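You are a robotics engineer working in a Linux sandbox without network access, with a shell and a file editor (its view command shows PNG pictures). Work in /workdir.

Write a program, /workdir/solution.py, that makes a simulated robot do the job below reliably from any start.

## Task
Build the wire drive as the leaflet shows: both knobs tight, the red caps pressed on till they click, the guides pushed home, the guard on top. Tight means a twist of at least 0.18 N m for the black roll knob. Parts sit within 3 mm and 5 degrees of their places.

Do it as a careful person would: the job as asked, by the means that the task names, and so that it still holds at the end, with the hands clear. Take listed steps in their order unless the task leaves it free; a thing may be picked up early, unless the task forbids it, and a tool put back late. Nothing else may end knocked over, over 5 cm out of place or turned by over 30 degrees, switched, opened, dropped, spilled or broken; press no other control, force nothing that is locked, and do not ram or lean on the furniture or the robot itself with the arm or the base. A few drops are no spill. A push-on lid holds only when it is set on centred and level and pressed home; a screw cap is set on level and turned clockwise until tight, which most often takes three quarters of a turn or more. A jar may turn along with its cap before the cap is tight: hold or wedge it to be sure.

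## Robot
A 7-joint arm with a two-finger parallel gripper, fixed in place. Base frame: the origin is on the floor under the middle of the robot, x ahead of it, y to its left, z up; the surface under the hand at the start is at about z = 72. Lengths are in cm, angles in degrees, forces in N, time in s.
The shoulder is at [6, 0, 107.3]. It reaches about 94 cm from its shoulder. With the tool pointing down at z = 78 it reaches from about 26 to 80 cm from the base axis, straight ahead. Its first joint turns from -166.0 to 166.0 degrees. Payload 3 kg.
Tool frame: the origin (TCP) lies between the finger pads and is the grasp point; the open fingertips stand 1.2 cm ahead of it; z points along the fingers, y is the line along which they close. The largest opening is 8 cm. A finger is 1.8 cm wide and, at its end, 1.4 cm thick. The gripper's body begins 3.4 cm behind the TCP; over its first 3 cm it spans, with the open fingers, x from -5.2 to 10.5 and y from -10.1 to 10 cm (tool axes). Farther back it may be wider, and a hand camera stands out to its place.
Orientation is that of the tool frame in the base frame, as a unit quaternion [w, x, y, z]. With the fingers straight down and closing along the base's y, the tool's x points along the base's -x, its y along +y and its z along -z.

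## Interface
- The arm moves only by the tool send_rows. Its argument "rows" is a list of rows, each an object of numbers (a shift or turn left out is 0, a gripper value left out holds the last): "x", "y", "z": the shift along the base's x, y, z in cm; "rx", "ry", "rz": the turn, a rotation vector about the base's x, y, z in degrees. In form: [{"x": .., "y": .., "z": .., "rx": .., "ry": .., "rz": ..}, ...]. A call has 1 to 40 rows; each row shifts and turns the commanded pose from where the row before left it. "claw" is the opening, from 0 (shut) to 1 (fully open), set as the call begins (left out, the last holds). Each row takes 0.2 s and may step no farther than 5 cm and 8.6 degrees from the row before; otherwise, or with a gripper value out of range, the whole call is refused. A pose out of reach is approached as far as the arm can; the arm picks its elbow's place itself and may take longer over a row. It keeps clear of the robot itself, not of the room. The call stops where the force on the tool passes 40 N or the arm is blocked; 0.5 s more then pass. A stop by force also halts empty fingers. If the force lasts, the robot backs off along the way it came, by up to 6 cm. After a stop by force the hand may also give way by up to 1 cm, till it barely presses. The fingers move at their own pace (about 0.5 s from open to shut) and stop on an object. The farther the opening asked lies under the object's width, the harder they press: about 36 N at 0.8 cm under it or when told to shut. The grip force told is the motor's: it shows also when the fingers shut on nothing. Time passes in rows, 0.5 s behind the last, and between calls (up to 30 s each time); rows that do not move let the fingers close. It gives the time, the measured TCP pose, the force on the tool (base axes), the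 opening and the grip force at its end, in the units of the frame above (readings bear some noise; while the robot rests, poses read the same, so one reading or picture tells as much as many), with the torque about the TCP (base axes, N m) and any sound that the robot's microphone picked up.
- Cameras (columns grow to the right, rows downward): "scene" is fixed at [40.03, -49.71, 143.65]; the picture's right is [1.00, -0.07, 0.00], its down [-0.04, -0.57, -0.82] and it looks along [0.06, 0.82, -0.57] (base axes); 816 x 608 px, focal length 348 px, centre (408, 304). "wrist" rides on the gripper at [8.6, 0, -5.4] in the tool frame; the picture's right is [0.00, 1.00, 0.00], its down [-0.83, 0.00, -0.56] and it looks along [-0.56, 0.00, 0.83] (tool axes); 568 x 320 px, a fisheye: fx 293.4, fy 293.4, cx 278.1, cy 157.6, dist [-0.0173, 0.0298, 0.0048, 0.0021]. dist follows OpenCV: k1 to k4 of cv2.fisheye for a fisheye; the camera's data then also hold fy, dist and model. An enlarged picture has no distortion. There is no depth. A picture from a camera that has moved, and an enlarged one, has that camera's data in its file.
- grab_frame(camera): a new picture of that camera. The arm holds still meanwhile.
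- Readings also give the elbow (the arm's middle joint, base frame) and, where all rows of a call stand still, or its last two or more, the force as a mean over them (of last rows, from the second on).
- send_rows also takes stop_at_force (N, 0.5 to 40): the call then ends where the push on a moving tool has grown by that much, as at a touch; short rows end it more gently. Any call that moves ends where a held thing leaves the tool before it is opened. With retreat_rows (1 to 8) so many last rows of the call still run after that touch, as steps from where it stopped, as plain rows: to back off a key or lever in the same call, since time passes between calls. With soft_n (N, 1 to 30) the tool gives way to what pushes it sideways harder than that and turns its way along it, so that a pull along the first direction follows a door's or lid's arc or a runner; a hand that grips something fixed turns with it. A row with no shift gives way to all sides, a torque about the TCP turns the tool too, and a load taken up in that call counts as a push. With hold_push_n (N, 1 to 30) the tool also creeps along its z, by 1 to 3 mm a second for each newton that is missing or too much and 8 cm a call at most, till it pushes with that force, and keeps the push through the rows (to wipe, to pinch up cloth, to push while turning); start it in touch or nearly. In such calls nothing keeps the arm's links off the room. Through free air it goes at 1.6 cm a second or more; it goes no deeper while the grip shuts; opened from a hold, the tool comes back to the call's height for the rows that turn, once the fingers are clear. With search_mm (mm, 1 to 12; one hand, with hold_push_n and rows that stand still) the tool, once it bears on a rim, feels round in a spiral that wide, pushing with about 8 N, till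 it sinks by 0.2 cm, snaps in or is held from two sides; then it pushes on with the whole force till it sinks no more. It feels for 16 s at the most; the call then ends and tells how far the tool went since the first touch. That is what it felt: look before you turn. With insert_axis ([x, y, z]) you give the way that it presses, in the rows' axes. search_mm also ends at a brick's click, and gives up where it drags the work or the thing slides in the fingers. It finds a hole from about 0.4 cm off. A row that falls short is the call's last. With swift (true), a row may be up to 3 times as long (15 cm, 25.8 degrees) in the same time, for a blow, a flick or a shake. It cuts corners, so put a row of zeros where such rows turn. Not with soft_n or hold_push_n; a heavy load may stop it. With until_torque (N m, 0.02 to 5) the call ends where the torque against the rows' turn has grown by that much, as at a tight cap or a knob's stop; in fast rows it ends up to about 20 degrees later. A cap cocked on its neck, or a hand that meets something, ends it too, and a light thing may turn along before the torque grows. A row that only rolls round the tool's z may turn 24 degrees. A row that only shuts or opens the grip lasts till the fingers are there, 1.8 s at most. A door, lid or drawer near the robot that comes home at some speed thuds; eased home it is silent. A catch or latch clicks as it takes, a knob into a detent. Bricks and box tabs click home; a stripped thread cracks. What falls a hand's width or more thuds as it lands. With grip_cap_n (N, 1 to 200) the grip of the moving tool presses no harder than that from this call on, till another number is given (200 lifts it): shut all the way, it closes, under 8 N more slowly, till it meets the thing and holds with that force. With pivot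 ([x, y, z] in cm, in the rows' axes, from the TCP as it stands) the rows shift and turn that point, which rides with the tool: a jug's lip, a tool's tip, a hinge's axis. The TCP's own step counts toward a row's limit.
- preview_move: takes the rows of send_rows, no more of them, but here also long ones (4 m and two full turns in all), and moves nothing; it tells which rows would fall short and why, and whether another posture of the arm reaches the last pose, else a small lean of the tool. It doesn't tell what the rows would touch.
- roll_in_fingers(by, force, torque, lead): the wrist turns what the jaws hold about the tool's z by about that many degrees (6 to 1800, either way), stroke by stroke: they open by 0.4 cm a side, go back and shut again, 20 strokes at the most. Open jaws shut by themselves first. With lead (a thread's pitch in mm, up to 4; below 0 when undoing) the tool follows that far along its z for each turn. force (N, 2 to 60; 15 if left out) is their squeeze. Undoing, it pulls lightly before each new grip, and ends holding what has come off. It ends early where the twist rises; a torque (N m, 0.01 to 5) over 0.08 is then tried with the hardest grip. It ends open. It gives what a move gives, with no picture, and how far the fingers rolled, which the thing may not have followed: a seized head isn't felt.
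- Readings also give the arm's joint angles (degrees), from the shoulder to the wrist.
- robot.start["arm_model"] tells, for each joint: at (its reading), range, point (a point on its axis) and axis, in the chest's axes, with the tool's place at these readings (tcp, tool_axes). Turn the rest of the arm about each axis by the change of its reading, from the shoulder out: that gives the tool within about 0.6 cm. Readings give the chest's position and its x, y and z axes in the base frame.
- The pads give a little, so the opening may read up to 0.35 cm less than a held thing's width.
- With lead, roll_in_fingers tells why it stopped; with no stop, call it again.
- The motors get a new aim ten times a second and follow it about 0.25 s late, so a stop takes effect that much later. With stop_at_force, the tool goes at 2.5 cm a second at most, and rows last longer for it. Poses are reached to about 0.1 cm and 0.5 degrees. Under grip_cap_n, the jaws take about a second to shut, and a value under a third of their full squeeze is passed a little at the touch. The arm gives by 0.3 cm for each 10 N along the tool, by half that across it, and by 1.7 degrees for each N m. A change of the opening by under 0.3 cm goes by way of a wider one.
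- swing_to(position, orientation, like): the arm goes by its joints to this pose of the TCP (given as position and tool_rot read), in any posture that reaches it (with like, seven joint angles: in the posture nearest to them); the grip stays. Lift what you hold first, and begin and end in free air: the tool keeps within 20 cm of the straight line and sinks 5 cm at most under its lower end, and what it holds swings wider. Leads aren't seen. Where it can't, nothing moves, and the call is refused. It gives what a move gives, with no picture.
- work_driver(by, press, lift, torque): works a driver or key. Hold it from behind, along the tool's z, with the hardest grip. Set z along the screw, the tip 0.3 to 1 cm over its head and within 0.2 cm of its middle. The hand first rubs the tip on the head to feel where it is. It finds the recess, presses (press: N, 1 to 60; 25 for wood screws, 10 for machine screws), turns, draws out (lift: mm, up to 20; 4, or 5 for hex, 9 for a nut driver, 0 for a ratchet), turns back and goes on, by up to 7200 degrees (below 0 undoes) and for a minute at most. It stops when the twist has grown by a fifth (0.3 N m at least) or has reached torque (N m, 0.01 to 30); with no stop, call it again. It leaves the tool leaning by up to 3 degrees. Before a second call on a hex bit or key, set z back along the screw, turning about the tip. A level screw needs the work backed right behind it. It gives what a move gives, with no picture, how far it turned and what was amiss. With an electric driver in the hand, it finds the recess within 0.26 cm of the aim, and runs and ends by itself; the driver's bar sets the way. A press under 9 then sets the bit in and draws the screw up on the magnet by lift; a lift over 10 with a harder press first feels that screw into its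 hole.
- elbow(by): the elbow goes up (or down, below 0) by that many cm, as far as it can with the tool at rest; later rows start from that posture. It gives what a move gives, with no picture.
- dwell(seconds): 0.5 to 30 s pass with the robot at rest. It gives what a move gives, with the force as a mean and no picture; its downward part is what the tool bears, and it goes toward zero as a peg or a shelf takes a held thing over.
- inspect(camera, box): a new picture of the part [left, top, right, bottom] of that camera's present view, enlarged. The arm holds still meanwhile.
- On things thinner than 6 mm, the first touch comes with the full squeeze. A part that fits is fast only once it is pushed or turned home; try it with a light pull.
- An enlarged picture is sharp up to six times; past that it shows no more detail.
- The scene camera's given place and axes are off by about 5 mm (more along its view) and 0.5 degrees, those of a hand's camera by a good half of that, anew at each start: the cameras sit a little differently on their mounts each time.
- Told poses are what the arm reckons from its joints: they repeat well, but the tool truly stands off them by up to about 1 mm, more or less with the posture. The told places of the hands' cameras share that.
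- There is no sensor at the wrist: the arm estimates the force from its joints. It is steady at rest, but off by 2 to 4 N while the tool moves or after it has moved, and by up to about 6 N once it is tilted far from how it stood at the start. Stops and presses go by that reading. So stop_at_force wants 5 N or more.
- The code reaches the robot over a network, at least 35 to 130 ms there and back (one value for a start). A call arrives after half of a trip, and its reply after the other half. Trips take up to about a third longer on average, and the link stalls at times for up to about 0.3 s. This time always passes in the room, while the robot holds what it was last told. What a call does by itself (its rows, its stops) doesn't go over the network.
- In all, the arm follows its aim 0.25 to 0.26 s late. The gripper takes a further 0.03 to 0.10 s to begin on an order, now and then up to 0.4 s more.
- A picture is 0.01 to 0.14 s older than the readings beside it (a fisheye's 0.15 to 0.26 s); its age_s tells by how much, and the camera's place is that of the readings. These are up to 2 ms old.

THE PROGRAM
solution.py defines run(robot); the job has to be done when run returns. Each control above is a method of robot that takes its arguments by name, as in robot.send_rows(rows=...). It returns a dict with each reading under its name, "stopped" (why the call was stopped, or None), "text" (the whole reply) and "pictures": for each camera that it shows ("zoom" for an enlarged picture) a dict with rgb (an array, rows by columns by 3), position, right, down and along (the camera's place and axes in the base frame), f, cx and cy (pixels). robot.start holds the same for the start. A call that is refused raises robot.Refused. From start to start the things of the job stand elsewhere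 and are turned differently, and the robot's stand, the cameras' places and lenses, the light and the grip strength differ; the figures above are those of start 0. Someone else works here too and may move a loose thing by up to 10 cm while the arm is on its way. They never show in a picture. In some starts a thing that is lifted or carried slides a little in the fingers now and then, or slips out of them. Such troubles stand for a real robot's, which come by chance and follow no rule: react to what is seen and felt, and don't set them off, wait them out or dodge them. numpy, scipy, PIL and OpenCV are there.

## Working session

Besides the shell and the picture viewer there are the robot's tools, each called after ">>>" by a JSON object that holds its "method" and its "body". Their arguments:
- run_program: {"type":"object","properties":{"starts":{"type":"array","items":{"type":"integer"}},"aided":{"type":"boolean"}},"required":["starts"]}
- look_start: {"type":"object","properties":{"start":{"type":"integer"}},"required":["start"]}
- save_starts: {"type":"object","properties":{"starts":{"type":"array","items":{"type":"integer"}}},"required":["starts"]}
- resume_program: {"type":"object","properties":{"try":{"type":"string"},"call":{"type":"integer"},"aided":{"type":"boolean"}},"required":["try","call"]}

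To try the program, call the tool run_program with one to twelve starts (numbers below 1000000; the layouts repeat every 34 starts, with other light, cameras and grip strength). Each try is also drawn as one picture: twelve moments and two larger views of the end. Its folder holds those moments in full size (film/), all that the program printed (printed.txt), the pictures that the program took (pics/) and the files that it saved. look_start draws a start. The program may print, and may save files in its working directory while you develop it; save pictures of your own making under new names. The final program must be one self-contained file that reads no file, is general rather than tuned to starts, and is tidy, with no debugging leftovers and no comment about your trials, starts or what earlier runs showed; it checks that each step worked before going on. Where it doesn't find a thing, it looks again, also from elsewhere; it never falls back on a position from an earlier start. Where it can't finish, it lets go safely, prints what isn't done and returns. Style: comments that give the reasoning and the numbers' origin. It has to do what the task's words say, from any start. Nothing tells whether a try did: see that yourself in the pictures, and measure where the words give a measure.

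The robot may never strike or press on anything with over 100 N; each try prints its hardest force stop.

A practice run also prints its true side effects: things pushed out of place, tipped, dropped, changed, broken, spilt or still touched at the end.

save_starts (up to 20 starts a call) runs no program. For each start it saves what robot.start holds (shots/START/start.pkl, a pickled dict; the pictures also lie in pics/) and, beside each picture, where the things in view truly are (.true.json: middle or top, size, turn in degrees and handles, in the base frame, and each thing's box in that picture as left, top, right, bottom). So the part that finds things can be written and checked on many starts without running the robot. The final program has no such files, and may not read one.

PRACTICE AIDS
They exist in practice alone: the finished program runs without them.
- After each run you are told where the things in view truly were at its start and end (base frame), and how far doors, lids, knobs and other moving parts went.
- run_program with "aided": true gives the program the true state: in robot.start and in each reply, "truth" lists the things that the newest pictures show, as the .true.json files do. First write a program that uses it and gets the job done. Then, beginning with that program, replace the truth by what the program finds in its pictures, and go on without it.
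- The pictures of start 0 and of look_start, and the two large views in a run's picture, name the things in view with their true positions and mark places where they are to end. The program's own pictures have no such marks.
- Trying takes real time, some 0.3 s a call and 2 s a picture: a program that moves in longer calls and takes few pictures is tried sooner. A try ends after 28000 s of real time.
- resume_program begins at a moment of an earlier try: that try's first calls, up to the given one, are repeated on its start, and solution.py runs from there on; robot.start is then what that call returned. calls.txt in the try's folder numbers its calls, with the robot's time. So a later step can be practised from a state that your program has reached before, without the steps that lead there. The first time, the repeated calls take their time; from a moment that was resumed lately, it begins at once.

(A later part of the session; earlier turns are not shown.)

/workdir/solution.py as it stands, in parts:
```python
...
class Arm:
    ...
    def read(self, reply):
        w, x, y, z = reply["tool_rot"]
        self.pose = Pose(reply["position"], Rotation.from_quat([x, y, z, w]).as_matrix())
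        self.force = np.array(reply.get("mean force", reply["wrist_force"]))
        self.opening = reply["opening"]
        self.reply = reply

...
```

```bash
cd /workdir; dev/build.sh
grep -n -i -E "start [0-9]|run [0-9]|trial|debug|earlier|open\(|pickle|truth|TODO|practice|aided" solution.py; awk 'length>120' solution.py | head; wc -l solution.py; python3 -m pyflakes solution.py 2>&1 | head
python3 - <<'EOF'
import ast,re,collections
s=open('/workdir/solution.py').read(); t=ast.parse(s)
words=collections.Counter(re.findall(r'[A-Za-z_][A-Za-z_0-9]*',s))
names=set()
for n in ast.walk(t):
    if isinstance(n,(ast.FunctionDef,ast.ClassDef)): names.add(n.name)
    if isinstance(n,ast.Name) and isinstance(n.ctx,ast.Store) and n.id.isupper(): names.add(n.id)
    if isinstance(n,ast.alias): names.add(n.asname or n.name)
print('used once:',[n for n in names if words[n]<2])
EOF
diff /tmp/solution_032.py solution.py; cp solution.py /tmp/solution_049.py; rm -rf /tmp/src_049; cp -r src /tmp/src_049; sed -n '1,/    def recover/p' src/80_assemble.py
```

```text
1231:        # The camera's told place strays by 1 mm from the told tool, to which it is in truth fixed.
2377 solution.py
python3.13: No module named pyflakes
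used once: ['__lt__', '__getitem__', '__call__', '__mul__', '__bool__', '__add__']
7c7
< from itertools import compress
---
> from itertools import compress, pairwise
1033a1034
> MAST = np.array([-16.3, 16.7, 0])      # on the robot's base plate; the head on it ends at z = 161
1054,1055c1055,1076
<         chest = Pose(start["chest position"], np.array(start["chest axes"]).T)
<         self.shoulder = chest(start["arm_model"]["point"][1])
---
>         self.chest, self.model = Pose(start["chest position"], np.array(start["chest axes"]).T), start["arm_model"]
>         self.shoulder = self.chest(self.model["point"][1])
> 
>     def carried(self, angles):
>         """Where the first joints, at these angles, take the rest of the arm as the model has it."""
>         pose, model = self.chest, self.model
>         for angle, at, point, axis in zip(angles, model["at"], model["point"], model["axis"]):
>             pose = pose * Pose(point, about(axis, angle - at)) * Pose(-np.array(point))
>         return pose
> 
>     def tool(self, angles):
>         return self.carried(angles) * Pose(self.model["tcp"], np.array(self.model["tool_axes"]).T)
> 
>     def elbow(self, angles):
>         return self.carried(angles[:3])(self.model["point"][3])
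> 
>     @property
>     def starts_hooked(self):
>         """Whether the forearm starts behind the mast. Its casing runs 8 cm left of the line from elbow to wrist."""
>         elbow, wrist = self.chest([self.model["point"][3], self.model["point"][5]])
>         along, left, _ = level(elbow, heading(wrist - elbow)).local(MAST)
>         return along > 0 and -20 < left < 8
1638a1660,1665
> # Joint angles that lead the arm from behind its mast over that one's head. They are worked out from the sizes of the
> # links, which keep 2 cm off the mast, 5 cm off its head and, beside the shelf, ahead of REARMOST.
> OVER_THE_MAST = [(25, -59, 65, 103, -52, 36, 15), (24, -58, 54, 84, -41, 36, 15), (21, -59, 42, 71, -35, 42, 13),
>                  (39, -66, 19, 76, -17, 66, 9), (48, -50, 0, 87, -5, 72, 4), (50, -20, 0, 110, 0, 70, 0)]
> REARMOST = -33.4, 10, 0
> SHELF_FRONT = -57.5     # along the table's frame; the shelf stands beside the table's left end
1690a1718,1738
>     def unhook(self):
>         """Brings an arm that starts behind its mast, and so can't reach the table, to the front. True once it is there.
>         Nothing keeps the links off the shelf, so it feels its way in short stretches rather than swing."""
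>         arm, joints = self.arm, self.arm.joints
>         if not joints.starts_hooked:
>             return True
>         table = find_table([View(picture) for picture in arm.robot.start["pictures"].values()])
>         if table.local(REARMOST)[0] < SHELF_FRONT + 2:
>             return False
>         for a, b in pairwise(np.array([arm.reply["joint angles"], *OVER_THE_MAST])):
>             stretches = int(abs(b - a).max() / 5) + 1
>             for postures in np.linspace(a, b, 4 * stretches + 1)[1:].reshape(stretches, 4, -1):
>                 poses = [joints.tool(angles) for angles in postures]
>                 if not arm.follow(poses, stop_at_force=10) or not alike(arm.pose, poses[-1], 1.5, 5):
>                     return False
>                 # Rows set the tool alone, and let the elbow drift.
>                 sag = joints.elbow(postures[-1])[2] - arm.reply["elbow"][2]
>                 if abs(sag) > 0.6 and arm.call("elbow", arm.aim, by=float(sag))["stopped"]:
>                     return False
>         return True
> 
2320,2324c2368,2375
<     # Each step covers or crowds those before it, so the work ends at the first that fails.
<     for seat in SEATS:
<         if not builder.build(seat):
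<             break
<     builder.retire()
---
>     if builder.unhook():
>         # Each step covers or crowds those before it, so the work ends at the first that fails.
>         for seat in SEATS:
>             if not builder.build(seat):
>                 break
>         builder.retire()
>     else:
>         print("The arm is behind its mast and has no safe way round it.")


# ---------------------------------------------------------------------------
# Fitting parts to the housing
# ---------------------------------------------------------------------------

ATTEMPTS = 20
# Places tried round the measured one: along the camera's view, where that is the less sure, and across it.
HOPS = [(0, 0), (0.08, 0), (-0.08, 0), (0, 0.06), (0, -0.06), (0, 0), (0.16, 0), (-0.16, 0), (0, 0.13), (0, -0.13),
        (0.25, 0), (-0.25, 0)]
PUSH = 13               # N; a cap clicks at 10
PITCH = 0.1             # of the knobs' thread
THREAD = 6 * 360        # degrees from the first touch to the seat
FEEL = 72               # degrees over which the twist is felt
TIGHT = 0.18            # N m
CLUTCH = 36             # N of grip at most; the pads slip on a knob at about 0.009 N m for each N
SCREW_HEIGHT = 4.55     # of the TCP over the plate: the pads on the knob's head, the fingers' backs clear of the pins


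class Builder(Handler):
    def __init__(self, robot):
        super().__init__(robot)
        self.mishaps = Setback, robot.Refused, ValueError       # the last: a fit or a plan with nothing to go on
        self.way_out = np.zeros(3)      # the shift that frees a part that is on its way in
        self.placed = None              # a part that has been let go in its seat, till it is seen to be home
        self.fast = False               # whether the hand has felt that part to be home, clicked or tight
        self.friction = None            # the twist that the wrist reads while the present knob runs freely

    def line_up(self, place, gap, radius):
        """Measures housing and part in one picture. Gives the tool pose that has the part at that place in it."""
        view = self.arm.picture(self.arm.pose(self.hold.pose.p) - gap / 2 * (self.bench.housing * place).axis, radius)
        held, before = self.measure_hold(view), self.bench.housing
        if not self.measure_housing(view, self.hold.solid.placed(self.arm.pose), narrow=radius < 8):
            self.go(self.arm.aim.shifted(EZ * 6))
            self.find_housing()
        if not alike(before, self.bench.housing, 1.0, 3):
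            raise Setback("the housing has moved")
        if held < 0.4:
            raise Setback("it does not sit in the fingers as it should")
        return self.bench.housing * place * self.hold.pose.inverse()

    def proud(self, seat):
        """How far the held part still stands out of its seat."""
        return (self.bench.housing * seat.pose).local(self.arm.pose(self.hold.pose.p))[2]

    def enter(self, seat, tool):
        """Slides the held part in as far as the tool pose has it. Where it is held up, it tries next to that."""
        arm, hold, home = self.arm, self.hold, self.bench.housing * seat.pose
        kind, goal, across = seat.kind, tool * hold.pose, tool.R[:, 1]
        left = home.local(goal.p)[2]
        # A knob stops where its thread begins. A cap is left above its catch, which would latch it too high.
        depth = 0.35 if kind is CAP else max(left, 0.1)
        enough = seat.rim - 0.28 if kind in (KNOB, CAP) else min(left + 0.35, seat.rim - 0.2)
        for ahead, aside in HOPS:
            hop = ahead * np.cross(across, home.axis) + aside * across
            rim = goal.shifted(hop + home.axis * (seat.rim + 0.2 - left)) * hold.pose.inverse()
            if angle_between(rim.axis, tool.axis) > 6:
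                raise Setback("it has tipped in the fingers")
            self.approach(rim, force=10)
            arm.trim(rim, hold.pose(-EZ * kind.half_height), home.axis)
            deep = arm.aim.shifted(home.axis * (depth - self.proud(seat)))
            self.approach(deep, step=0.2)
            if arm.reply["stopped"]:        # the push may have made it slide between the pads
                self.measure_hold(arm.picture(arm.pose(hold.pose.p), kind.reach + 1))
            if self.proud(seat) < enough:
                return
            arm.move(arm.aim.shifted(home.axis * 0.4))
        raise Setback("it does not go in")

    def twist(self):
        """The mean torque against turning on slowly. Single readings scatter by 0.08 N m."""
        torques = []
        for _ in range(12):
            self.arm.roll(-FEEL / 12)
            torques.append(self.arm.reply["moment"][2])
        return np.mean(torques)

    def start_thread(self, planner):
        """The first stroke on a knob keeps the hand as it holds it, and presses a little for the thread to catch."""
        arm = self.arm
        centre = arm.pose(self.hold.pose.p)
        ahead = planner.sweep(self.over_knob(centre))[0]
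        arm.follow([level(centre - EZ * 0.1 * angle / ahead, angle) * arm.aim.shifted(-centre)
                    for angle in np.linspace(0, ahead, int(-ahead / 7) + 2)[1:]])
        return centre, -ahead

    def over_knob(self, centre):
        return Pose([*centre[:2], self.bench.housing.p[2] + SCREW_HEIGHT], tool_axes(tool_yaw(self.arm.aim.R)))

    def screw(self, planner, centre, turned):
        """Turns the knob on in strokes till the pads slip on it, as a clutch would. True if they did."""
        arm, width = self.arm, KNOB.width
        arm.set_opening(width + 0.5)
        self.go(self.over_knob(centre))
        ahead, back = planner.sweep(arm.aim)
        end, short_of_end, twists = spun(self.over_knob(centre), -ahead), -ahead, []
        # The twist is felt early on, for the joint's own friction, and again once the knob can be down.
        # Two strokes that slip with a quarter to spare will do; a weak grip gets four.
        while turned < 2 * THREAD and len(twists) < (2 if twists and np.mean(twists) > 1.25 * TIGHT else 4):
            stroke = FEEL if twists else back - ahead       # on a knob that is down, a fast stroke jerks the hand
            arm.roll(stroke - short_of_end)
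            self.go(spun(end, -stroke))
            if abs(arm.set_opening(0, grip_cap_n=CLUTCH) - width) > 0.3:
                twists = []
                break
            turned, short_of_end = turned + stroke, 0
            feel = self.friction is None or turned > THREAD + 60
            arm.roll(feel * FEEL - stroke, PITCH * stroke / 360 * (turned < THREAD))
            if self.friction is None:
                self.friction = self.twist()
            elif feel:
                twist = self.twist() - self.friction
                twists = twists + [twist] if twist > 0.55 * TIGHT else []
            arm.set_opening(width + 0.5)
            self.go(self.over_knob(centre))
        arm.set_opening(width + 0.5, grip_cap_n=200)
        if len(twists) > 1:
            print(f"{KNOB.name}: turned till the pads slipped; the wrist read about {np.mean(twists):.2f} N m")
        return len(twists) > 1

    def install(self, planner, seat, plan):
        """Brings the held part into its seat and lets go of it there."""
        arm, kind = self.arm, seat.kind
        place = self.bench.housing.inverse() * plan.part
        left = seat.pose.local(place.p)[2]
        out = plan.part.axis * (seat.run + 0.4 - left)
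        self.travel(planner, plan.tool.shifted(out + EZ * LOOK_HEIGHT))
        tool = self.line_up(place, 6, max(9, kind.reach + 1))
        if not alike(tool, plan.tool, 1.2, 6):
            raise Setback("it has shifted in the fingers")
        self.go(tool.shifted(out + EZ * 1.5))
        self.go(tool.shifted(out), step=0.75, settle=1)
        tool = self.line_up(place, 2, min(11, kind.reach + 3.5))
        self.way_out, arm.heard = out, ""
        self.enter(seat, tool)
        self.fast, self.friction = False, None
        if kind in GUIDES and left < 0.1:
            self.approach(arm.aim.shifted(-0.8 * plan.part.axis), force=PUSH, step=0.1)
            self.fast = bool(arm.reply["stopped"]) and self.proud(seat) < 0.2
        self.way_out = np.zeros(3)
        self.placed = Part(kind, arm.pose * self.hold.pose)
        self.bench.loose.append(self.placed)
        if kind is KNOB:
            begun = self.start_thread(planner)
            self.hold = None        # the stud has it now
            self.fast = self.screw(planner, *begun)
        else:
            self.release()
        self.withdraw()

    def withdraw(self, **options):
        self.go(self.arm.aim.shifted(EZ * 2), step=1.0)
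        self.go(self.arm.aim.shifted(EZ * 4), settle=1, **options)

    def secure(self, seat):
        """Looks whether the placed part is home. If not, it presses or tightens it and looks again."""
        bench, kind, part = self.bench, seat.kind, self.placed
        for tries in range(3):
            pose, agreement = self.inspect_seat(seat)
            seen, proud = agreement > FAIR, pose.p[2]
            flush = agreement > 0.6 and proud < 0.15 and angle_between(pose.axis, EZ) < 3.5
            # Touch will do where the picture is unclear, as white on white is; but a washer is too thin to be felt.
            home = self.fast and (proud < 0.28 if seen else kind is not WASHER) or flush and kind not in (KNOB, CAP)
            if agreement > SURE:
                part.pose = bench.housing * seat.pose * pose
            # A knob that stands 0.5 cm proud has not caught its thread.
            if home or tries == 2 or kind is KNOB and not (seen and proud < 0.5):
                break
            self.fast = self.tighten(seat, proud) if kind is KNOB else self.press(seat)
        self.placed = None
        if not home:
            raise Setback("it is not home")
        bench.loose = [other for other in bench.loose if other is not part]
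        bench.done.append(seat)

    def tighten(self, seat, proud):
        """Goes back to a knob that is on its thread."""
        centre = (self.bench.housing * seat.pose).p
        tool = Pose(self.over_knob(centre).p, self.planner(self.placed).pressing(seat, self.bench.housing, 2)[0].tool.R)
        self.travel(self.planner(), tool.shifted(EZ * 3), KNOB.width + PICK_PLAY)
        if self.approach(tool) > 0.3:
            raise Setback("the fingers met something")
        tight = self.screw(self.planner(self.placed), centre, THREAD - 360 * proud / PITCH)
        self.withdraw()
        return tight

    def press(self, seat):
        """Presses the placed part home with the fingertips. True if they felt it there, and a cap has clicked."""
        arm, home = self.arm, self.bench.housing * seat.pose
        left = max(0.0, home.local(self.placed.pose.p)[2])
        plan, opening = self.planner(self.placed).pressing(seat, self.bench.housing, left + 0.6)
        if not plan:
            return False
        # A guide that is only part of the way in droops, and jams unless the push begins by lifting its head.
        sag, give = (0.5 * left, 0.03) if seat.kind in GUIDES else (0.0, 0.06)
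        clear = plan.tool.shifted(home.axis * (left + 0.6) - EZ * sag)
        self.travel(self.planner(), clear.shifted(EZ * LOOK_HEIGHT), opening)
        self.approach(clear, step=1.0)
        if sag > 0.15:
            self.approach(clear.shifted(home.axis * -0.5), PUSH, step=0.25)
            self.approach(plan.tool.shifted(home.axis * 0.6 * left), PUSH, step=0.15)
        for force in (PUSH, 1.5 * PUSH, 2 * PUSH):
            self.approach(plan.tool.shifted(-home.axis * give * force), force, step=0.1)
            proud = (arm.pose.p - plan.tool.p) @ home.axis
            fast = -0.25 < proud < 0.3 and (seat.kind is not CAP or "snap" in arm.heard or force == 2 * PUSH)
            if fast or proud < -0.25:
                break
        self.go(plan.tool.shifted(home.axis * (max(proud, 0) + 0.5)), step=0.5)
        self.withdraw(claw=0.6)
        return fast

    def inspect_seat(self, seat):
        """The part's pose in its seat's frame as a picture shows it, and how well."""
        kind = seat.kind
        view = self.arm.picture((self.bench.housing * seat.pose).p, min(11, kind.reach + 3.5))
        self.measure_housing(view, seat.solid.placed(self.bench.housing), narrow=True)
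        home, screens = self.bench.housing * seat.pose, self.bench.drive
        lifts = np.outer(np.arange(-0.1, seat.run, 0.05), home.axis)
        starts = [spun(home, spin) for spin in ((0, 15, 30) if kind is KNOB else (0,))]
        starts += [start.shifted(lifts[rate_shifts(kind.shape, start, view, lifts, 0.04, screens).argmax()])
                   for start in starts]
        spread, reaches = np.r_[0.04 + 0.2 * abs(home.axis), 2, 2, 3], [0.15, 0.1, 0.05, 0.04]
        pose, agreement = best_fit(fit(kind.shape, start, [view], spread, reaches, screens) for start in starts)
        return home.inverse() * pose, agreement

    def recover(self):
```

>>> {"method": "run_program", "body": {"starts": [3062,3070,3072,3078,3083,3085,3086,3087,3089,3090,3092,3093]}}

```text
start 3062: the program ran to its end; ended at 1114 s after 848 calls; force stops 0; side effects: none; picture: runs/049_start3062/film.png
truly, at the start (base frame, cm): wire drive housing middle [53.6, 22.1, 78.1], turned -46.0 degrees; brass thrust washer middle [21.4, 34.3, 74.2], turned -48.0 degrees; blue drive roll middle [39.3, 17.1, 72.6], turned 117.0 degrees; black pressure roll middle [43.8, 5.6, 72.6], turned 100.0 degrees; brass thrust washer middle [27.1, 28.1, 74.2], turned -48.0 degrees; blue drive roll middle [60.3, 35.0, 72.6], turned -47.0 degrees; black pressure roll middle [54.2, -5.9, 72.6], turned -80.0 degrees; white inlet guide middle [36.5, 47.5, 73.9], turned 42.0 degrees; brass outlet guide middle [62.2, 3.7, 73.9], turned -135.0 degrees; brass guide block middle [42.8, 56.6, 73.9], turned 59.0 degrees; amber guard middle [70.0, 11.3, 75.2], turned -45.0 degrees; black roll knob middle [42.7, 37.2, 74.6], turned -19.0 degrees; red axle cap middle [58.1, -11.6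, 72.7], turned -140.0 degrees; black roll knob middle [31.9, 21.4, 73.3], turned -139.0 degrees; red axle cap middle [48.6, 7.6, 72.7], turned 37.0 degrees; roll board middle [31.6, 37.9, 73.3], turned -48.0 degrees
truly, at the end (base frame, cm): wire drive housing middle [53.6, 21.9, 78.1], turned -47.0 degrees; blue drive roll middle [52.3, 16.1, 79.2], turned -107.0 degrees; black pressure roll middle [50.6, 23.8, 79.2], turned 88.0 degrees; blue drive roll middle [47.7, 21.1, 79.2], turned -168.0 degrees; black pressure roll middle [55.3, 18.8, 79.2], turned 2.0 degrees; white inlet guide middle [46.5, 25.3, 79.2], turned 94.0 degrees; brass outlet guide middle [56.4, 14.6, 79.2], turned -163.0 degrees; brass guide block middle [51.4, 20.0, 79.1], turned 133.0 degrees; amber guard middle [51.5, 20.0, 84.4], turned -47.0 degrees; black roll knob middle [52.3, 16.1, 81.2], turned -21.0 degrees; red axle cap middle [50.6, 23.8, 80.5], turned -155.0 degrees; black roll knob middle [47.6, 21.1, 81.2], turned -128.0 degrees; red axle cap middle [55.3, 18.9, 80.6], turned 19.0 degrees; guard board middle [65.1, 6.4, 73.1], turned -45.0 degrees; roll board middle [31.9, 38.0, 73.3], turned -48.0 degrees; wire drive leaflet middle [70.8, 49.7, 85.3], turned -44.0 degrees
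black roll knob: turned till the pads slipped; the wrist read about 0.36 N m
black roll knob: turned till the pads slipped; the wrist read about 0.39 N m
black pressure roll: it has tipped in the fingers; trying again
white inlet guide: it has tipped in the fingers; trying again
white inlet guide: it does not sit in the fingers as it should; trying again
The wire drive is built.

start 3070: the program ran to its end; ended at 1030 s after 780 calls; force stops 0; side effects: none; picture: runs/049_start3070/film.png
truly, at the start (base frame, cm): wire drive housing middle [14.3, 59.2, 78.1], turned -11.0 degrees; brass thrust washer middle [-12.7, 50.5, 74.2], turned 0.0 degrees; blue drive roll middle [-8.2, 64.1, 73.8], turned -38.0 degrees; black pressure roll middle [25.3, 76.9, 72.6], turned 8.0 degrees; brass thrust washer middle [-4.3, 50.5, 74.2], turned 0.0 degrees; blue drive roll middle [-17.4, 76.5, 72.6], turned 72.0 degrees; black pressure roll middle [36.9, 47.0, 73.5], turned 178.0 degrees; white inlet guide middle [-12.3, 70.6, 73.9], turned 90.0 degrees; brass outlet guide middle [37.0, 57.1, 73.9], turned -92.0 degrees; brass guide block middle [0.6, 46.0, 73.9], turned -171.0 degrees; amber guard middle [37.6, 68.0, 75.2], turned -2.0 degrees; black roll knob middle [4.3, 49.8, 73.3], turned 87.0 degrees; red axle cap middle [26.5, 45.7, 72.7], turned -75.0 degrees; black roll knob middle [12.0, 76.2, 73.4], turned 121.0 degrees; red axle cap middle [42.9, 43.6, 72.7], turned 70.0 degrees; roll board middle [-8.5, 60.5, 73.3], turned 0.0 degrees
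truly, at the end (base frame, cm): wire drive housing middle [14.3, 59.1, 78.1], turned -12.0 degrees; blue drive roll middle [9.9, 55.0, 79.2], turned -72.0 degrees; black pressure roll middle [10.8, 58.9, 79.2], turned -38.0 degrees; blue drive roll middle [16.5, 53.5, 79.2], turned 108.0 degrees; black pressure roll middle [17.4, 57.5, 79.2], turned -99.0 degrees; white inlet guide middle [6.5, 57.8, 79.2], turned 113.0 degrees; brass outlet guide middle [20.8, 54.7, 79.2], turned -129.0 degrees; brass guide block middle [13.7, 56.2, 79.1], turned 168.0 degrees; amber guard middle [13.6, 56.3, 84.4], turned -12.0 degrees; black roll knob middle [16.6, 53.5, 81.2], turned 137.0 degrees; red axle cap middle [17.4, 57.5, 80.5], turned -50.0 degrees; black roll knob middle [9.9, 55.0, 81.2], turned -47.0 degrees; red axle cap middle [10.8, 58.9, 80.5], turned 95.0 degrees; roll board middle [-8.5, 60.5, 73.3], turned 0.0 degrees; guard board middle [37.3, 61.0, 73.1], turned -2.0 degrees; wire drive leaflet middle [12.8, 95.4, 85.3], turned -13.0 degrees
black roll knob: turned till the pads slipped; the wrist read about 0.19 N m
black roll knob: the fingers missed it; trying again
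black roll knob: turned till the pads slipped; the wrist read about 0.23 N m
The wire drive is built.

start 3072: the program ran to its end; ended at 1099 s after 873 calls; force stops 0; side effects: none; picture: runs/049_start3072/film.png
truly, at the start (base frame, cm): wire drive housing middle [24.0, 53.5, 78.1], turned 0.0 degrees; brass thrust washer middle [-2.5, 39.3, 74.2], turned -2.0 degrees; blue drive roll middle [16.1, 33.8, 72.6], turned -150.0 degrees; black pressure roll middle [50.7, 35.4, 72.6], turned -127.0 degrees; brass thrust washer middle [5.9, 39.0, 74.2], turned -2.0 degrees; blue drive roll middle [1.8, 51.6, 73.8], turned -103.0 degrees; black pressure roll middle [25.4, 40.5, 72.6], turned -47.0 degrees; white inlet guide middle [-1.4, 59.3, 73.9], turned 88.0 degrees; brass outlet guide middle [46.9, 47.5, 73.9], turned -92.0 degrees; brass guide block middle [13.4, 52.7, 72.5], turned 63.0 degrees; amber guard middle [47.5, 58.4, 75.2], turned -2.0 degrees; black roll knob middle [-0.7, 67.0, 73.4], turned -98.0 degrees; red axle cap middle [27.4, 65.9, 72.7], turned -83.0 degrees; black roll knob middle [2.6, 33.7, 73.4], turned -122.0 degrees; red axle cap middle [35.6, 57.2, 72.7], turned -158.0 degrees; roll board middle [2.0, 49.1, 73.3], turned -2.0 degrees
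truly, at the end (base frame, cm): wire drive housing middle [24.0, 53.3, 78.1], turned -1.0 degrees; blue drive roll middle [27.4, 48.4, 79.2], turned 119.0 degrees; black pressure roll middle [27.4, 52.4, 79.2], turned -116.0 degrees; blue drive roll middle [20.5, 48.5, 79.2], turned -121.0 degrees; black pressure roll middle [20.6, 52.5, 79.2], turned -52.0 degrees; white inlet guide middle [16.7, 50.6, 79.2], turned 104.0 degrees; brass outlet guide middle [31.3, 50.3, 79.2], turned -105.0 degrees; brass guide block middle [24.0, 50.5, 79.1], turned -1.0 degrees; amber guard middle [24.0, 50.5, 84.4], turned -1.0 degrees; black roll knob middle [20.5, 48.5, 81.2], turned -94.0 degrees; red axle cap middle [20.6, 52.5, 80.5], turned -67.0 degrees; black roll knob middle [27.3, 48.3, 81.2], turned -129.0 degrees; red axle cap middle [27.4, 52.4, 80.5], turned -36.0 degrees; roll board middle [2.0, 49.1, 73.3], turned -2.0 degrees; guard board middle [47.2, 51.4, 73.1], turned -2.0 degrees; wire drive leaflet middle [31.3, 82.9, 85.3], turned 6.0 degrees
blue drive roll: it slipped in the fingers; trying again
black roll knob: turned till the pads slipped; the wrist read about 0.26 N m
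black roll knob: turned till the pads slipped; the wrist read about 0.34 N m
amber guard: it does not go in; trying again
amber guard: it does not go in; trying again
The wire drive is built.

start 3078: the program ran to its end; ended at 887 s after 662 calls; force stops 0; side effects: none; picture: runs/049_start3078/film.png
truly, at the start (base frame, cm): wire drive housing middle [53.5, 29.9, 78.1], turned -40.0 degrees; brass thrust washer middle [26.7, 37.6, 74.2], turned -45.0 degrees; blue drive roll middle [33.1, 49.5, 73.8], turned 71.0 degrees; black pressure roll middle [42.5, 18.0, 72.6], turned 41.0 degrees; brass thrust washer middle [32.7, 31.7, 74.2], turned -45.0 degrees; blue drive roll middle [29.7, 24.9, 72.6], turned -63.0 degrees; black pressure roll middle [64.5, 0.9, 73.8], turned 110.0 degrees; white inlet guide middle [41.2, 51.6, 73.9], turned 45.0 degrees; brass outlet guide middle [66.6, 12.0, 73.9], turned -144.0 degrees; brass guide block middle [45.0, 60.1, 73.9], turned 131.0 degrees; amber guard middle [75.5, 18.2, 75.2], turned -54.0 degrees; black roll knob middle [53.9, 52.0, 73.8], turned 146.0 degrees; red axle cap middle [51.7, 7.7, 72.7], turned 137.0 degrees; black roll knob middle [39.1, 22.7, 73.4], turned -92.0 degrees; red axle cap middle [68.2, 4.6, 73.9], turned -19.0 degrees; roll board middle [36.8, 41.7, 73.3], turned -45.0 degrees
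truly, at the end (base frame, cm): wire drive housing middle [53.3, 29.8, 78.1], turned -42.0 degrees; blue drive roll middle [47.5, 28.4, 79.2], turned -42.0 degrees; black pressure roll middle [55.3, 26.9, 79.2], turned 47.0 degrees; blue drive roll middle [52.6, 23.9, 79.2], turned 78.0 degrees; black pressure roll middle [50.2, 31.4, 79.2], turned 42.0 degrees; white inlet guide middle [46.0, 32.5, 79.2], turned 63.0 degrees; brass outlet guide middle [56.8, 22.8, 79.2], turned -147.0 degrees; brass guide block middle [51.4, 27.6, 79.1], turned 138.0 degrees; amber guard middle [51.4, 27.6, 84.4], turned -42.0 degrees; black roll knob middle [47.5, 28.4, 81.2], turned 78.0 degrees; red axle cap middle [55.3, 26.9, 80.5], turned 160.0 degrees; black roll knob middle [52.6, 23.8, 81.2], turned -53.0 degrees; red axle cap middle [50.2, 31.4, 80.5], turned 36.0 degrees; roll board middle [36.8, 41.7, 73.3], turned -45.0 degrees; guard board middle [69.9, 14.2, 73.1], turned -54.0 degrees; wire drive leaflet middle [73.0, 49.8, 85.3], turned -42.0 degrees
black roll knob: turned till the pads slipped; the wrist read about 0.27 N m
black roll knob: turned till the pads slipped; the wrist read about 0.31 N m
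The wire drive is built.

start 3083: the program ran to its end; ended at 900 s after 641 calls; force stops 0; side effects: none; picture: runs/049_start3083/film.png
truly, at the start (base frame, cm): wire drive housing middle [25.7, 65.3, 78.1], turned 1.0 degrees; brass thrust washer middle [0.1, 48.1, 74.2], turned 6.0 degrees; blue drive roll middle [13.1, 60.8, 73.3], turned 174.0 degrees; black pressure roll middle [32.1, 44.3, 72.6], turned -65.0 degrees; brass thrust washer middle [8.4, 49.0, 74.2], turned 6.0 degrees; blue drive roll middle [20.2, 46.5, 72.6], turned 66.0 degrees; black pressure roll middle [44.5, 43.8, 72.6], turned 116.0 degrees; white inlet guide middle [-1.6, 68.1, 73.9], turned 96.0 degrees; brass outlet guide middle [46.9, 58.0, 73.9], turned -91.0 degrees; brass guide block middle [13.3, 75.2, 73.9], turned 118.0 degrees; amber guard middle [47.2, 68.9, 75.2], turned -1.0 degrees; black roll knob middle [0.7, 57.3, 74.6], turned 144.0 degrees; red axle cap middle [36.8, 59.3, 72.9], turned 84.0 degrees; black roll knob middle [7.4, 71.5, 74.6], turned -34.0 degrees; red axle cap middle [28.6, 77.5, 72.7], turned 152.0 degrees
truly, at the end (base frame, cm): wire drive housing middle [25.6, 65.2, 78.1], turned 0.0 degrees; blue drive roll middle [28.9, 60.3, 79.2], turned -120.0 degrees; black pressure roll middle [22.1, 64.3, 79.2], turned -57.0 degrees; blue drive roll middle [22.2, 60.3, 79.2], turned 119.0 degrees; black pressure roll middle [28.9, 64.3, 79.2], turned 134.0 degrees; white inlet guide middle [18.3, 62.3, 79.2], turned 105.0 degrees; brass outlet guide middle [32.9, 62.3, 79.2], turned -109.0 degrees; brass guide block middle [25.6, 62.3, 79.1], turned 179.0 degrees; amber guard middle [25.5, 62.3, 84.4], turned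 0.0 degrees; black roll knob middle [22.2, 60.3, 81.2], turned -179.0 degrees; red axle cap middle [22.2, 64.3, 80.5], turned -25.0 degrees; black roll knob middle [29.0, 60.2, 81.2], turned -29.0 degrees; red axle cap middle [29.0, 64.3, 80.5], turned -41.0 degrees; guard board middle [47.1, 61.9, 73.1], turned -1.0 degrees; roll board middle [3.3, 58.5, 73.3], turned 6.0 degrees; wire drive leaflet middle [24.6, 94.1, 85.3], turned 0.0 degrees
black roll knob: turned till the pads slipped; the wrist read about 0.28 N m
black roll knob: turned till the pads slipped; the wrist read about 0.29 N m
The wire drive is built.

start 3085: the program ran to its end; ended at 866 s after 612 calls; force stops 0; side effects: none; picture: runs/049_start3085/film.png
truly, at the start (base frame, cm): wire drive housing middle [19.0, 58.5, 78.1], turned 0.0 degrees; brass thrust washer middle [-7.7, 45.5, 74.2], turned 0.0 degrees; blue drive roll middle [-10.6, 39.2, 72.6], turned 49.0 degrees; black pressure roll middle [34.1, 72.2, 72.6], turned -7.0 degrees; brass thrust washer middle [0.7, 45.5, 74.2], turned 0.0 degrees; blue drive roll middle [5.8, 56.7, 73.5], turned -1.0 degrees; black pressure roll middle [32.3, 53.5, 73.5], turned 97.0 degrees; white inlet guide middle [-7.3, 65.6, 73.9], turned 90.0 degrees; brass outlet guide middle [41.4, 51.6, 73.9], turned -90.0 degrees; brass guide block middle [13.4, 42.8, 73.9], turned -9.0 degrees; amber guard middle [41.5, 62.5, 75.2], turned 0.0 degrees; black roll knob middle [6.1, 41.3, 73.4], turned 97.0 degrees; red axle cap middle [17.4, 37.5, 72.7], turned 61.0 degrees; black roll knob middle [7.5, 65.5, 73.4], turned 23.0 degrees; red axle cap middle [32.6, 39.1, 72.7], turned -123.0 degrees; roll board middle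 [-3.5, 55.5, 73.3], turned 0.0 degrees
truly, at the end (base frame, cm): wire drive housing middle [18.9, 58.4, 78.1], turned -1.0 degrees; blue drive roll middle [22.2, 53.4, 79.2], turned 178.0 degrees; black pressure roll middle [15.5, 57.6, 79.2], turned -38.0 degrees; blue drive roll middle [15.4, 53.5, 79.2], turned -2.0 degrees; black pressure roll middle [22.3, 57.5, 79.2], turned -69.0 degrees; white inlet guide middle [11.6, 55.7, 79.2], turned -167.0 degrees; brass outlet guide middle [26.1, 55.3, 79.2], turned -111.0 degrees; brass guide block middle [18.9, 55.5, 79.1], turned -2.0 degrees; amber guard middle [18.9, 55.5, 84.4], turned -1.0 degrees; black roll knob middle [22.2, 53.4, 81.2], turned 131.0 degrees; red axle cap middle [15.5, 57.6, 80.5], turned 20.0 degrees; black roll knob middle [15.4, 53.5, 81.2], turned 14.0 degrees; red axle cap middle [22.3, 57.4, 80.5], turned -104.0 degrees; roll board middle [-3.5, 55.5, 73.3], turned 0.0 degrees; guard board middle [41.5, 55.5, 73.1], turned 0.0 degrees; wire drive leaflet middle [28.8, 88.3, 85.3], turned 4.0 degrees
black roll knob: turned till the pads slipped; the wrist read about 0.26 N m
black roll knob: turned till the pads slipped; the wrist read about 0.25 N m
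The wire drive is built.

start 3086: the program ran to its end; ended at 814 s after 589 calls; force stops 0; side effects: none; picture: runs/049_start3086/film.png
truly, at the start (base frame, cm): wire drive housing middle [26.8, 59.1, 78.1], turned -89.0 degrees; brass thrust washer middle [1.3, 44.0, 74.2], turned -1.0 degrees; blue drive roll middle [16.3, 38.1, 72.6], turned 24.0 degrees; black pressure roll middle [39.3, 45.3, 72.6], turned -93.0 degrees; brass thrust washer middle [9.7, 43.8, 74.2], turned -1.0 degrees; blue drive roll middle [-4.7, 50.4, 73.2], turned -8.0 degrees; black pressure roll middle [40.2, 71.2, 72.6], turned 83.0 degrees; white inlet guide middle [2.1, 64.0, 73.9], turned 89.0 degrees; brass outlet guide middle [52.8, 50.4, 73.9], turned -90.0 degrees; brass guide block middle [25.5, 44.7, 73.9], turned -55.0 degrees; amber guard middle [52.9, 61.4, 75.2], turned 0.0 degrees; black roll knob middle [17.3, 43.1, 73.3], turned -106.0 degrees; red axle cap middle [23.4, 38.9, 72.7], turned -112.0 degrees; black roll knob middle [6.3, 51.7, 74.6], turned -125.0 degrees; red axle cap middle [34.6, 46.7, 72.7], turned 12.0 degrees
truly, at the end (base frame, cm): wire drive housing middle [26.8, 59.1, 78.1], turned -89.0 degrees; blue drive roll middle [21.8, 62.4, 79.2], turned -29.0 degrees; black pressure roll middle [25.8, 62.5, 79.2], turned 154.0 degrees; blue drive roll middle [21.9, 55.6, 79.2], turned -89.0 degrees; black pressure roll middle [25.9, 55.6, 79.2], turned -16.0 degrees; white inlet guide middle [23.7, 66.3, 79.2], turned 16.0 degrees; brass outlet guide middle [24.0, 51.7, 79.2], turned 159.0 degrees; brass guide block middle [23.9, 59.0, 79.1], turned -89.0 degrees; amber guard middle [23.9, 59.1, 84.4], turned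 91.0 degrees; black roll knob middle [21.8, 62.4, 81.2], turned 21.0 degrees; red axle cap middle [25.9, 55.6, 80.5], turned -94.0 degrees; black roll knob middle [21.9, 55.6, 81.2], turned -119.0 degrees; red axle cap middle [25.8, 62.4, 80.5], turned 55.0 degrees; roll board middle [5.7, 53.9, 73.3], turned -1.0 degrees; wire drive leaflet middle [26.0, 89.6, 85.3], turned -3.0 degrees; guard board middle [52.9, 54.4, 73.1], turned 0.0 degrees
black roll knob: turned till the pads slipped; the wrist read about 0.24 N m
black roll knob: turned till the pads slipped; the wrist read about 0.32 N m
The wire drive is built.

start 3087: the program ran to its end; ended at 923 s after 657 calls; force stops 0; side effects: none; picture: runs/049_start3087/film.png
truly, at the start (base frame, cm): wire drive housing middle [14.0, 53.5, 78.1], turned 0.0 degrees; brass thrust washer middle [-12.7, 40.5, 74.2], turned 0.0 degrees; blue drive roll middle [-18.7, 40.0, 73.2], turned -3.0 degrees; black pressure roll middle [26.9, 45.4, 73.4], turned 116.0 degrees; brass thrust washer middle [-4.3, 40.5, 74.2], turned 0.0 degrees; blue drive roll middle [-10.0, 47.0, 74.0], turned -89.0 degrees; black pressure roll middle [21.9, 34.3, 72.6], turned 32.0 degrees; white inlet guide middle [-12.3, 60.6, 73.9], turned 90.0 degrees; brass outlet guide middle [36.4, 46.6, 73.9], turned -90.0 degrees; brass guide block middle [18.4, 65.7, 73.9], turned -70.0 degrees; amber guard middle [36.5, 57.5, 75.2], turned 0.0 degrees; black roll knob middle [1.7, 51.8, 73.4], turned -69.0 degrees; red axle cap middle [25.3, 40.4, 72.7], turned -175.0 degrees; black roll knob middle [-10.3, 68.1, 73.4], turned -96.0 degrees; red axle cap middle [45.8, 48.5, 72.9], turned -88.0 degrees; guard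 board middle [36.5, 50.5, 73.1], turned 0.0 degrees
truly, at the end (base frame, cm): wire drive housing middle [14.0, 53.3, 78.1], turned -2.0 degrees; blue drive roll middle [10.4, 48.5, 79.2], turned -3.0 degrees; black pressure roll middle [17.3, 52.3, 79.2], turned 41.0 degrees; blue drive roll middle [17.2, 48.3, 79.2], turned -62.0 degrees; black pressure roll middle [10.5, 52.5, 79.2], turned 6.0 degrees; white inlet guide middle [6.6, 50.6, 79.2], turned 134.0 degrees; brass outlet guide middle [21.2, 50.2, 79.2], turned -162.0 degrees; brass guide block middle [13.8, 50.4, 79.1], turned -2.0 degrees; amber guard middle [13.9, 50.4, 84.4], turned -2.0 degrees; black roll knob middle [17.2, 48.3, 81.2], turned -141.0 degrees; red axle cap middle [17.3, 52.3, 80.5], turned 138.0 degrees; black roll knob middle [10.4, 48.5, 81.2], turned -88.0 degrees; red axle cap middle [10.5, 52.5, 80.5], turned 114.0 degrees; roll board middle [-8.5, 50.5, 73.3], turned 0.0 degrees; guard board middle [36.5, 50.5, 73.1], turned 0.0 degrees; wire drive leaflet middle [20.9, 80.3, 85.3], turned 3.0 degrees
black roll knob: turned till the pads slipped; the wrist read about 0.30 N m
black roll knob: it is no longer there; trying again
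black roll knob: turned till the pads slipped; the wrist read about 0.37 N m
The wire drive is built.

start 3089: the program ran to its end; ended at 925 s after 736 calls; force stops 0; side effects: none; picture: runs/049_start3089/film.png
truly, at the start (base frame, cm): wire drive housing middle [19.0, 58.5, 78.1], turned 0.0 degrees; brass thrust washer middle [-7.1, 42.5, 74.2], turned 2.0 degrees; blue drive roll middle [-8.0, 51.8, 74.0], turned -172.0 degrees; black pressure roll middle [14.5, 43.1, 72.6], turned -45.0 degrees; brass thrust washer middle [1.3, 42.8, 74.2], turned 2.0 degrees; blue drive roll middle [6.8, 53.7, 73.2], turned 81.0 degrees; black pressure roll middle [42.5, 42.9, 73.8], turned -6.0 degrees; white inlet guide middle [-7.5, 62.6, 73.9], turned 92.0 degrees; brass outlet guide middle [41.4, 51.6, 73.9], turned -90.0 degrees; brass guide block middle [22.7, 46.3, 73.9], turned 44.0 degrees; amber guard middle [41.5, 62.5, 75.2], turned 0.0 degrees; black roll knob middle [-9.7, 74.2, 73.4], turned -37.0 degrees; red axle cap middle [16.0, 72.2, 72.7], turned 177.0 degrees; black roll knob middle [-5.0, 58.6, 74.6], turned 130.0 degrees; red axle cap middle [30.2, 55.6, 72.7], turned 114.0 degrees; roll board middle [-3.3, 52.7, 73.3], turned 2.0 degrees
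truly, at the end (base frame, cm): wire drive housing middle [19.0, 58.3, 78.1], turned -1.0 degrees; blue drive roll middle [15.5, 53.5, 79.2], turned -121.0 degrees; black pressure roll middle [15.5, 57.5, 79.2], turned -71.0 degrees; blue drive roll middle [22.2, 53.4, 79.2], turned 119.0 degrees; black pressure roll middle [22.3, 57.4, 79.2], turned 28.0 degrees; white inlet guide middle [11.6, 55.6, 79.2], turned 104.0 degrees; brass outlet guide middle [26.2, 55.3, 79.2], turned -131.0 degrees; brass guide block middle [18.9, 55.4, 79.1], turned -1.0 degrees; amber guard middle [18.9, 55.5, 84.4], turned -1.0 degrees; black roll knob middle [22.3, 53.3, 81.2], turned -60.0 degrees; red axle cap middle [22.3, 57.4, 80.5], turned 89.0 degrees; black roll knob middle [15.5, 53.5, 81.2], turned 133.0 degrees; red axle cap middle [15.5, 57.5, 80.5], turned -167.0 degrees; roll board middle [-3.3, 52.7, 73.3], turned 2.0 degrees; guard board middle [41.5, 55.5, 73.1], turned 0.0 degrees; wire drive leaflet middle [17.4, 89.5, 85.3], turned 7.0 degrees
brass thrust washer: it has tipped in the fingers; trying again
black roll knob: turned till the pads slipped; the wrist read about 0.36 N m
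black roll knob: turned till the pads slipped; the wrist read about 0.27 N m
amber guard: it slipped in the fingers; trying again
amber guard: it has tipped in the fingers; trying again
The wire drive is built.

start 3090: the program ran to its end; ended at 804 s after 594 calls; force stops 0; side effects: none; picture: runs/049_start3090/film.png
truly, at the start (base frame, cm): wire drive housing middle [55.0, 42.3, 78.1], turned -42.0 degrees; brass thrust washer middle [26.7, 51.8, 74.2], turned -45.0 degrees; blue drive roll middle [19.9, 50.1, 72.6], turned -134.0 degrees; black pressure roll middle [57.8, 8.7, 72.6], turned -141.0 degrees; brass thrust washer middle [32.7, 45.8, 74.2], turned -45.0 degrees; blue drive roll middle [44.8, 23.8, 72.6], turned -7.0 degrees; black pressure roll middle [42.9, 34.6, 72.6], turned 160.0 degrees; white inlet guide middle [41.2, 65.7, 73.9], turned 45.0 degrees; brass outlet guide middle [63.8, 20.9, 73.9], turned -136.0 degrees; brass guide block middle [26.6, 44.3, 73.9], turned -63.0 degrees; amber guard middle [71.8, 28.3, 75.2], turned -46.0 degrees; black roll knob middle [42.6, 73.7, 73.4], turned -176.0 degrees; red axle cap middle [69.7, 44.7, 72.7], turned 69.0 degrees; black roll knob middle [40.7, 28.1, 73.4], turned 3.0 degrees; red axle cap middle [60.1, 25.6, 73.9], turned -129.0 degrees; roll board middle [36.8, 55.9, 73.3], turned -45.0 degrees
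truly, at the end (base frame, cm): wire drive housing middle [54.9, 42.1, 78.1], turned -44.0 degrees; blue drive roll middle [53.9, 36.2, 79.2], turned -164.0 degrees; black pressure roll middle [51.8, 43.9, 79.2], turned 41.0 degrees; blue drive roll middle [49.0, 40.9, 79.2], turned -105.0 degrees; black pressure roll middle [56.7, 39.1, 79.2], turned 138.0 degrees; white inlet guide middle [47.6, 45.1, 79.2], turned 62.0 degrees; brass outlet guide middle [58.2, 35.0, 79.2], turned -150.0 degrees; brass guide block middle [52.9, 40.0, 79.1], turned -44.0 degrees; amber guard middle [52.9, 40.0, 84.4], turned -44.0 degrees; black roll knob middle [53.9, 36.2, 81.2], turned -157.0 degrees; red axle cap middle [51.8, 43.8, 80.5], turned -100.0 degrees; black roll knob middle [49.0, 40.9, 81.2], turned 24.0 degrees; red axle cap middle [56.8, 39.1, 80.5], turned -125.0 degrees; guard board middle [66.7, 23.4, 73.1], turned -46.0 degrees; roll board middle [36.8, 55.9, 73.3], turned -45.0 degrees; wire drive leaflet middle [73.0, 63.4, 85.3], turned -39.0 degrees
black roll knob: turned till the pads slipped; the wrist read about 0.35 N m
black roll knob: turned till the pads slipped; the wrist read about 0.41 N m
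The wire drive is built.

start 3092: the program ran to its end; ended at 916 s after 727 calls; force stops 0; side effects: none; picture: runs/049_start3092/film.png
truly, at the start (base frame, cm): wire drive housing middle [61.6, 36.5, 78.1], turned -45.0 degrees; brass thrust washer middle [36.5, 48.3, 74.2], turned -53.0 degrees; blue drive roll middle [48.7, 54.5, 73.8], turned 37.0 degrees; black pressure roll middle [56.8, 19.7, 72.6], turned 102.0 degrees; brass thrust washer middle [41.6, 41.6, 74.2], turned -53.0 degrees; blue drive roll middle [35.4, 33.5, 72.6], turned 34.0 degrees; black pressure roll middle [78.2, 13.6, 73.8], turned -67.0 degrees; white inlet guide middle [52.7, 60.2, 73.9], turned 37.0 degrees; brass outlet guide middle [73.1, 19.1, 73.9], turned -140.0 degrees; brass guide block middle [68.9, 45.6, 73.9], turned 144.0 degrees; amber guard middle [81.6, 26.0, 75.2], turned -50.0 degrees; black roll knob middle [54.4, 25.5, 73.4], turned -135.0 degrees; red axle cap middle [40.7, 27.6, 72.7], turned 167.0 degrees; black roll knob middle [43.5, 64.6, 73.3], turned 39.0 degrees; red axle cap middle [69.4, -0.8, 72.7], turned 119.0 degrees; folded blue t-shirt middle [25.4, 70.3, 74.9], turned -44.0 degrees
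truly, at the end (base frame, cm): wire drive housing middle [61.5, 36.3, 78.1], turned -46.0 degrees; blue drive roll middle [55.6, 35.3, 79.2], turned -106.0 degrees; black pressure roll middle [58.5, 38.2, 79.2], turned 101.0 degrees; blue drive roll middle [60.3, 30.5, 79.2], turned -106.0 degrees; black pressure roll middle [63.2, 33.3, 79.2], turned -7.0 degrees; white inlet guide middle [54.3, 39.6, 79.2], turned 60.0 degrees; brass outlet guide middle [64.5, 29.1, 79.2], turned -152.0 degrees; brass guide block middle [59.4, 34.3, 79.1], turned 134.0 degrees; amber guard middle [59.5, 34.3, 84.4], turned -46.0 degrees; black roll knob middle [55.6, 35.3, 81.2], turned -79.0 degrees; red axle cap middle [63.2, 33.3, 80.5], turned 161.0 degrees; black roll knob middle [60.3, 30.5, 81.2], turned 46.0 degrees; red axle cap middle [58.5, 38.2, 80.5], turned 13.0 degrees; roll board middle [47.0, 51.0, 73.3], turned -53.0 degrees; guard board middle [76.3, 21.5, 73.1], turned -50.0 degrees; wire drive leaflet middle [79.8, 57.9, 85.3], turned -39.0 degrees
black roll knob: turned till the pads slipped; the wrist read about 0.18 N m
black roll knob: turned till the pads slipped; the wrist read about 0.20 N m
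white inlet guide: it has tipped in the fingers; trying again
brass outlet guide: it was not found; trying again
The wire drive is built.

start 3093: the program ran to its end; ended at 930 s after 663 calls; force stops 0; side effects: none; picture: runs/049_start3093/film.png
truly, at the start (base frame, cm): wire drive housing middle [45.8, 24.5, 78.1], turned -40.0 degrees; brass thrust washer middle [19.6, 38.5, 74.2], turned -47.0 degrees; blue drive roll middle [33.0, 35.2, 73.8], turned -61.0 degrees; black pressure roll middle [43.2, 3.2, 72.6], turned 149.0 degrees; brass thrust washer middle [25.4, 32.4, 74.2], turned -47.0 degrees; blue drive roll middle [42.1, 51.5, 73.2], turned -14.0 degrees; black pressure roll middle [40.6, 10.6, 72.6], turned -49.0 degrees; white inlet guide middle [34.5, 52.1, 73.9], turned 43.0 degrees; brass outlet guide middle [57.2, 6.0, 73.9], turned -134.0 degrees; brass guide block middle [13.9, 36.4, 73.9], turned 158.0 degrees; amber guard middle [64.9, 13.8, 75.2], turned -44.0 degrees; black roll knob middle [25.6, 21.1, 73.4], turned -159.0 degrees; red axle cap middle [73.3, 16.1, 72.7], turned 57.0 degrees; black roll knob middle [27.9, 44.0, 74.6], turned 2.0 degrees; red axle cap middle [52.2, 0.4, 73.9], turned 75.0 degrees; guard board middle [60.0, 8.7, 73.1], turned -44.0 degrees
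truly, at the end (base frame, cm): wire drive housing middle [45.7, 24.4, 78.1], turned -41.0 degrees; blue drive roll middle [39.8, 22.9, 79.2], turned -41.0 degrees; black pressure roll middle [42.5, 25.9, 79.2], turned 147.0 degrees; blue drive roll middle [45.0, 18.4, 79.2], turned 139.0 degrees; black pressure roll middle [47.6, 21.5, 79.2], turned -63.0 degrees; white inlet guide middle [38.3, 27.0, 79.2], turned -135.0 degrees; brass outlet guide middle [49.2, 17.4, 79.2], turned -165.0 degrees; brass guide block middle [43.7, 22.2, 79.1], turned 139.0 degrees; amber guard middle [43.8, 22.2, 84.4], turned -41.0 degrees; black roll knob middle [39.9, 22.9, 81.2], turned -82.0 degrees; red axle cap middle [42.5, 25.9, 80.5], turned 43.0 degrees; black roll knob middle [45.0, 18.4, 81.2], turned -41.0 degrees; red axle cap middle [47.6, 21.5, 80.5], turned -129.0 degrees; guard board middle [60.0, 8.8, 73.1], turned -44.0 degrees; roll board middle [29.8, 42.4, 73.3], turned -47.0 degrees; wire drive leaflet middle [70.0, 48.8, 85.3], turned -42.0 degrees
black roll knob: turned till the pads slipped; the wrist read about 0.26 N m
black roll knob: turned till the pads slipped; the wrist read about 0.32 N m
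black pressure roll: it is no longer there; trying again
The wire drive is built.
```

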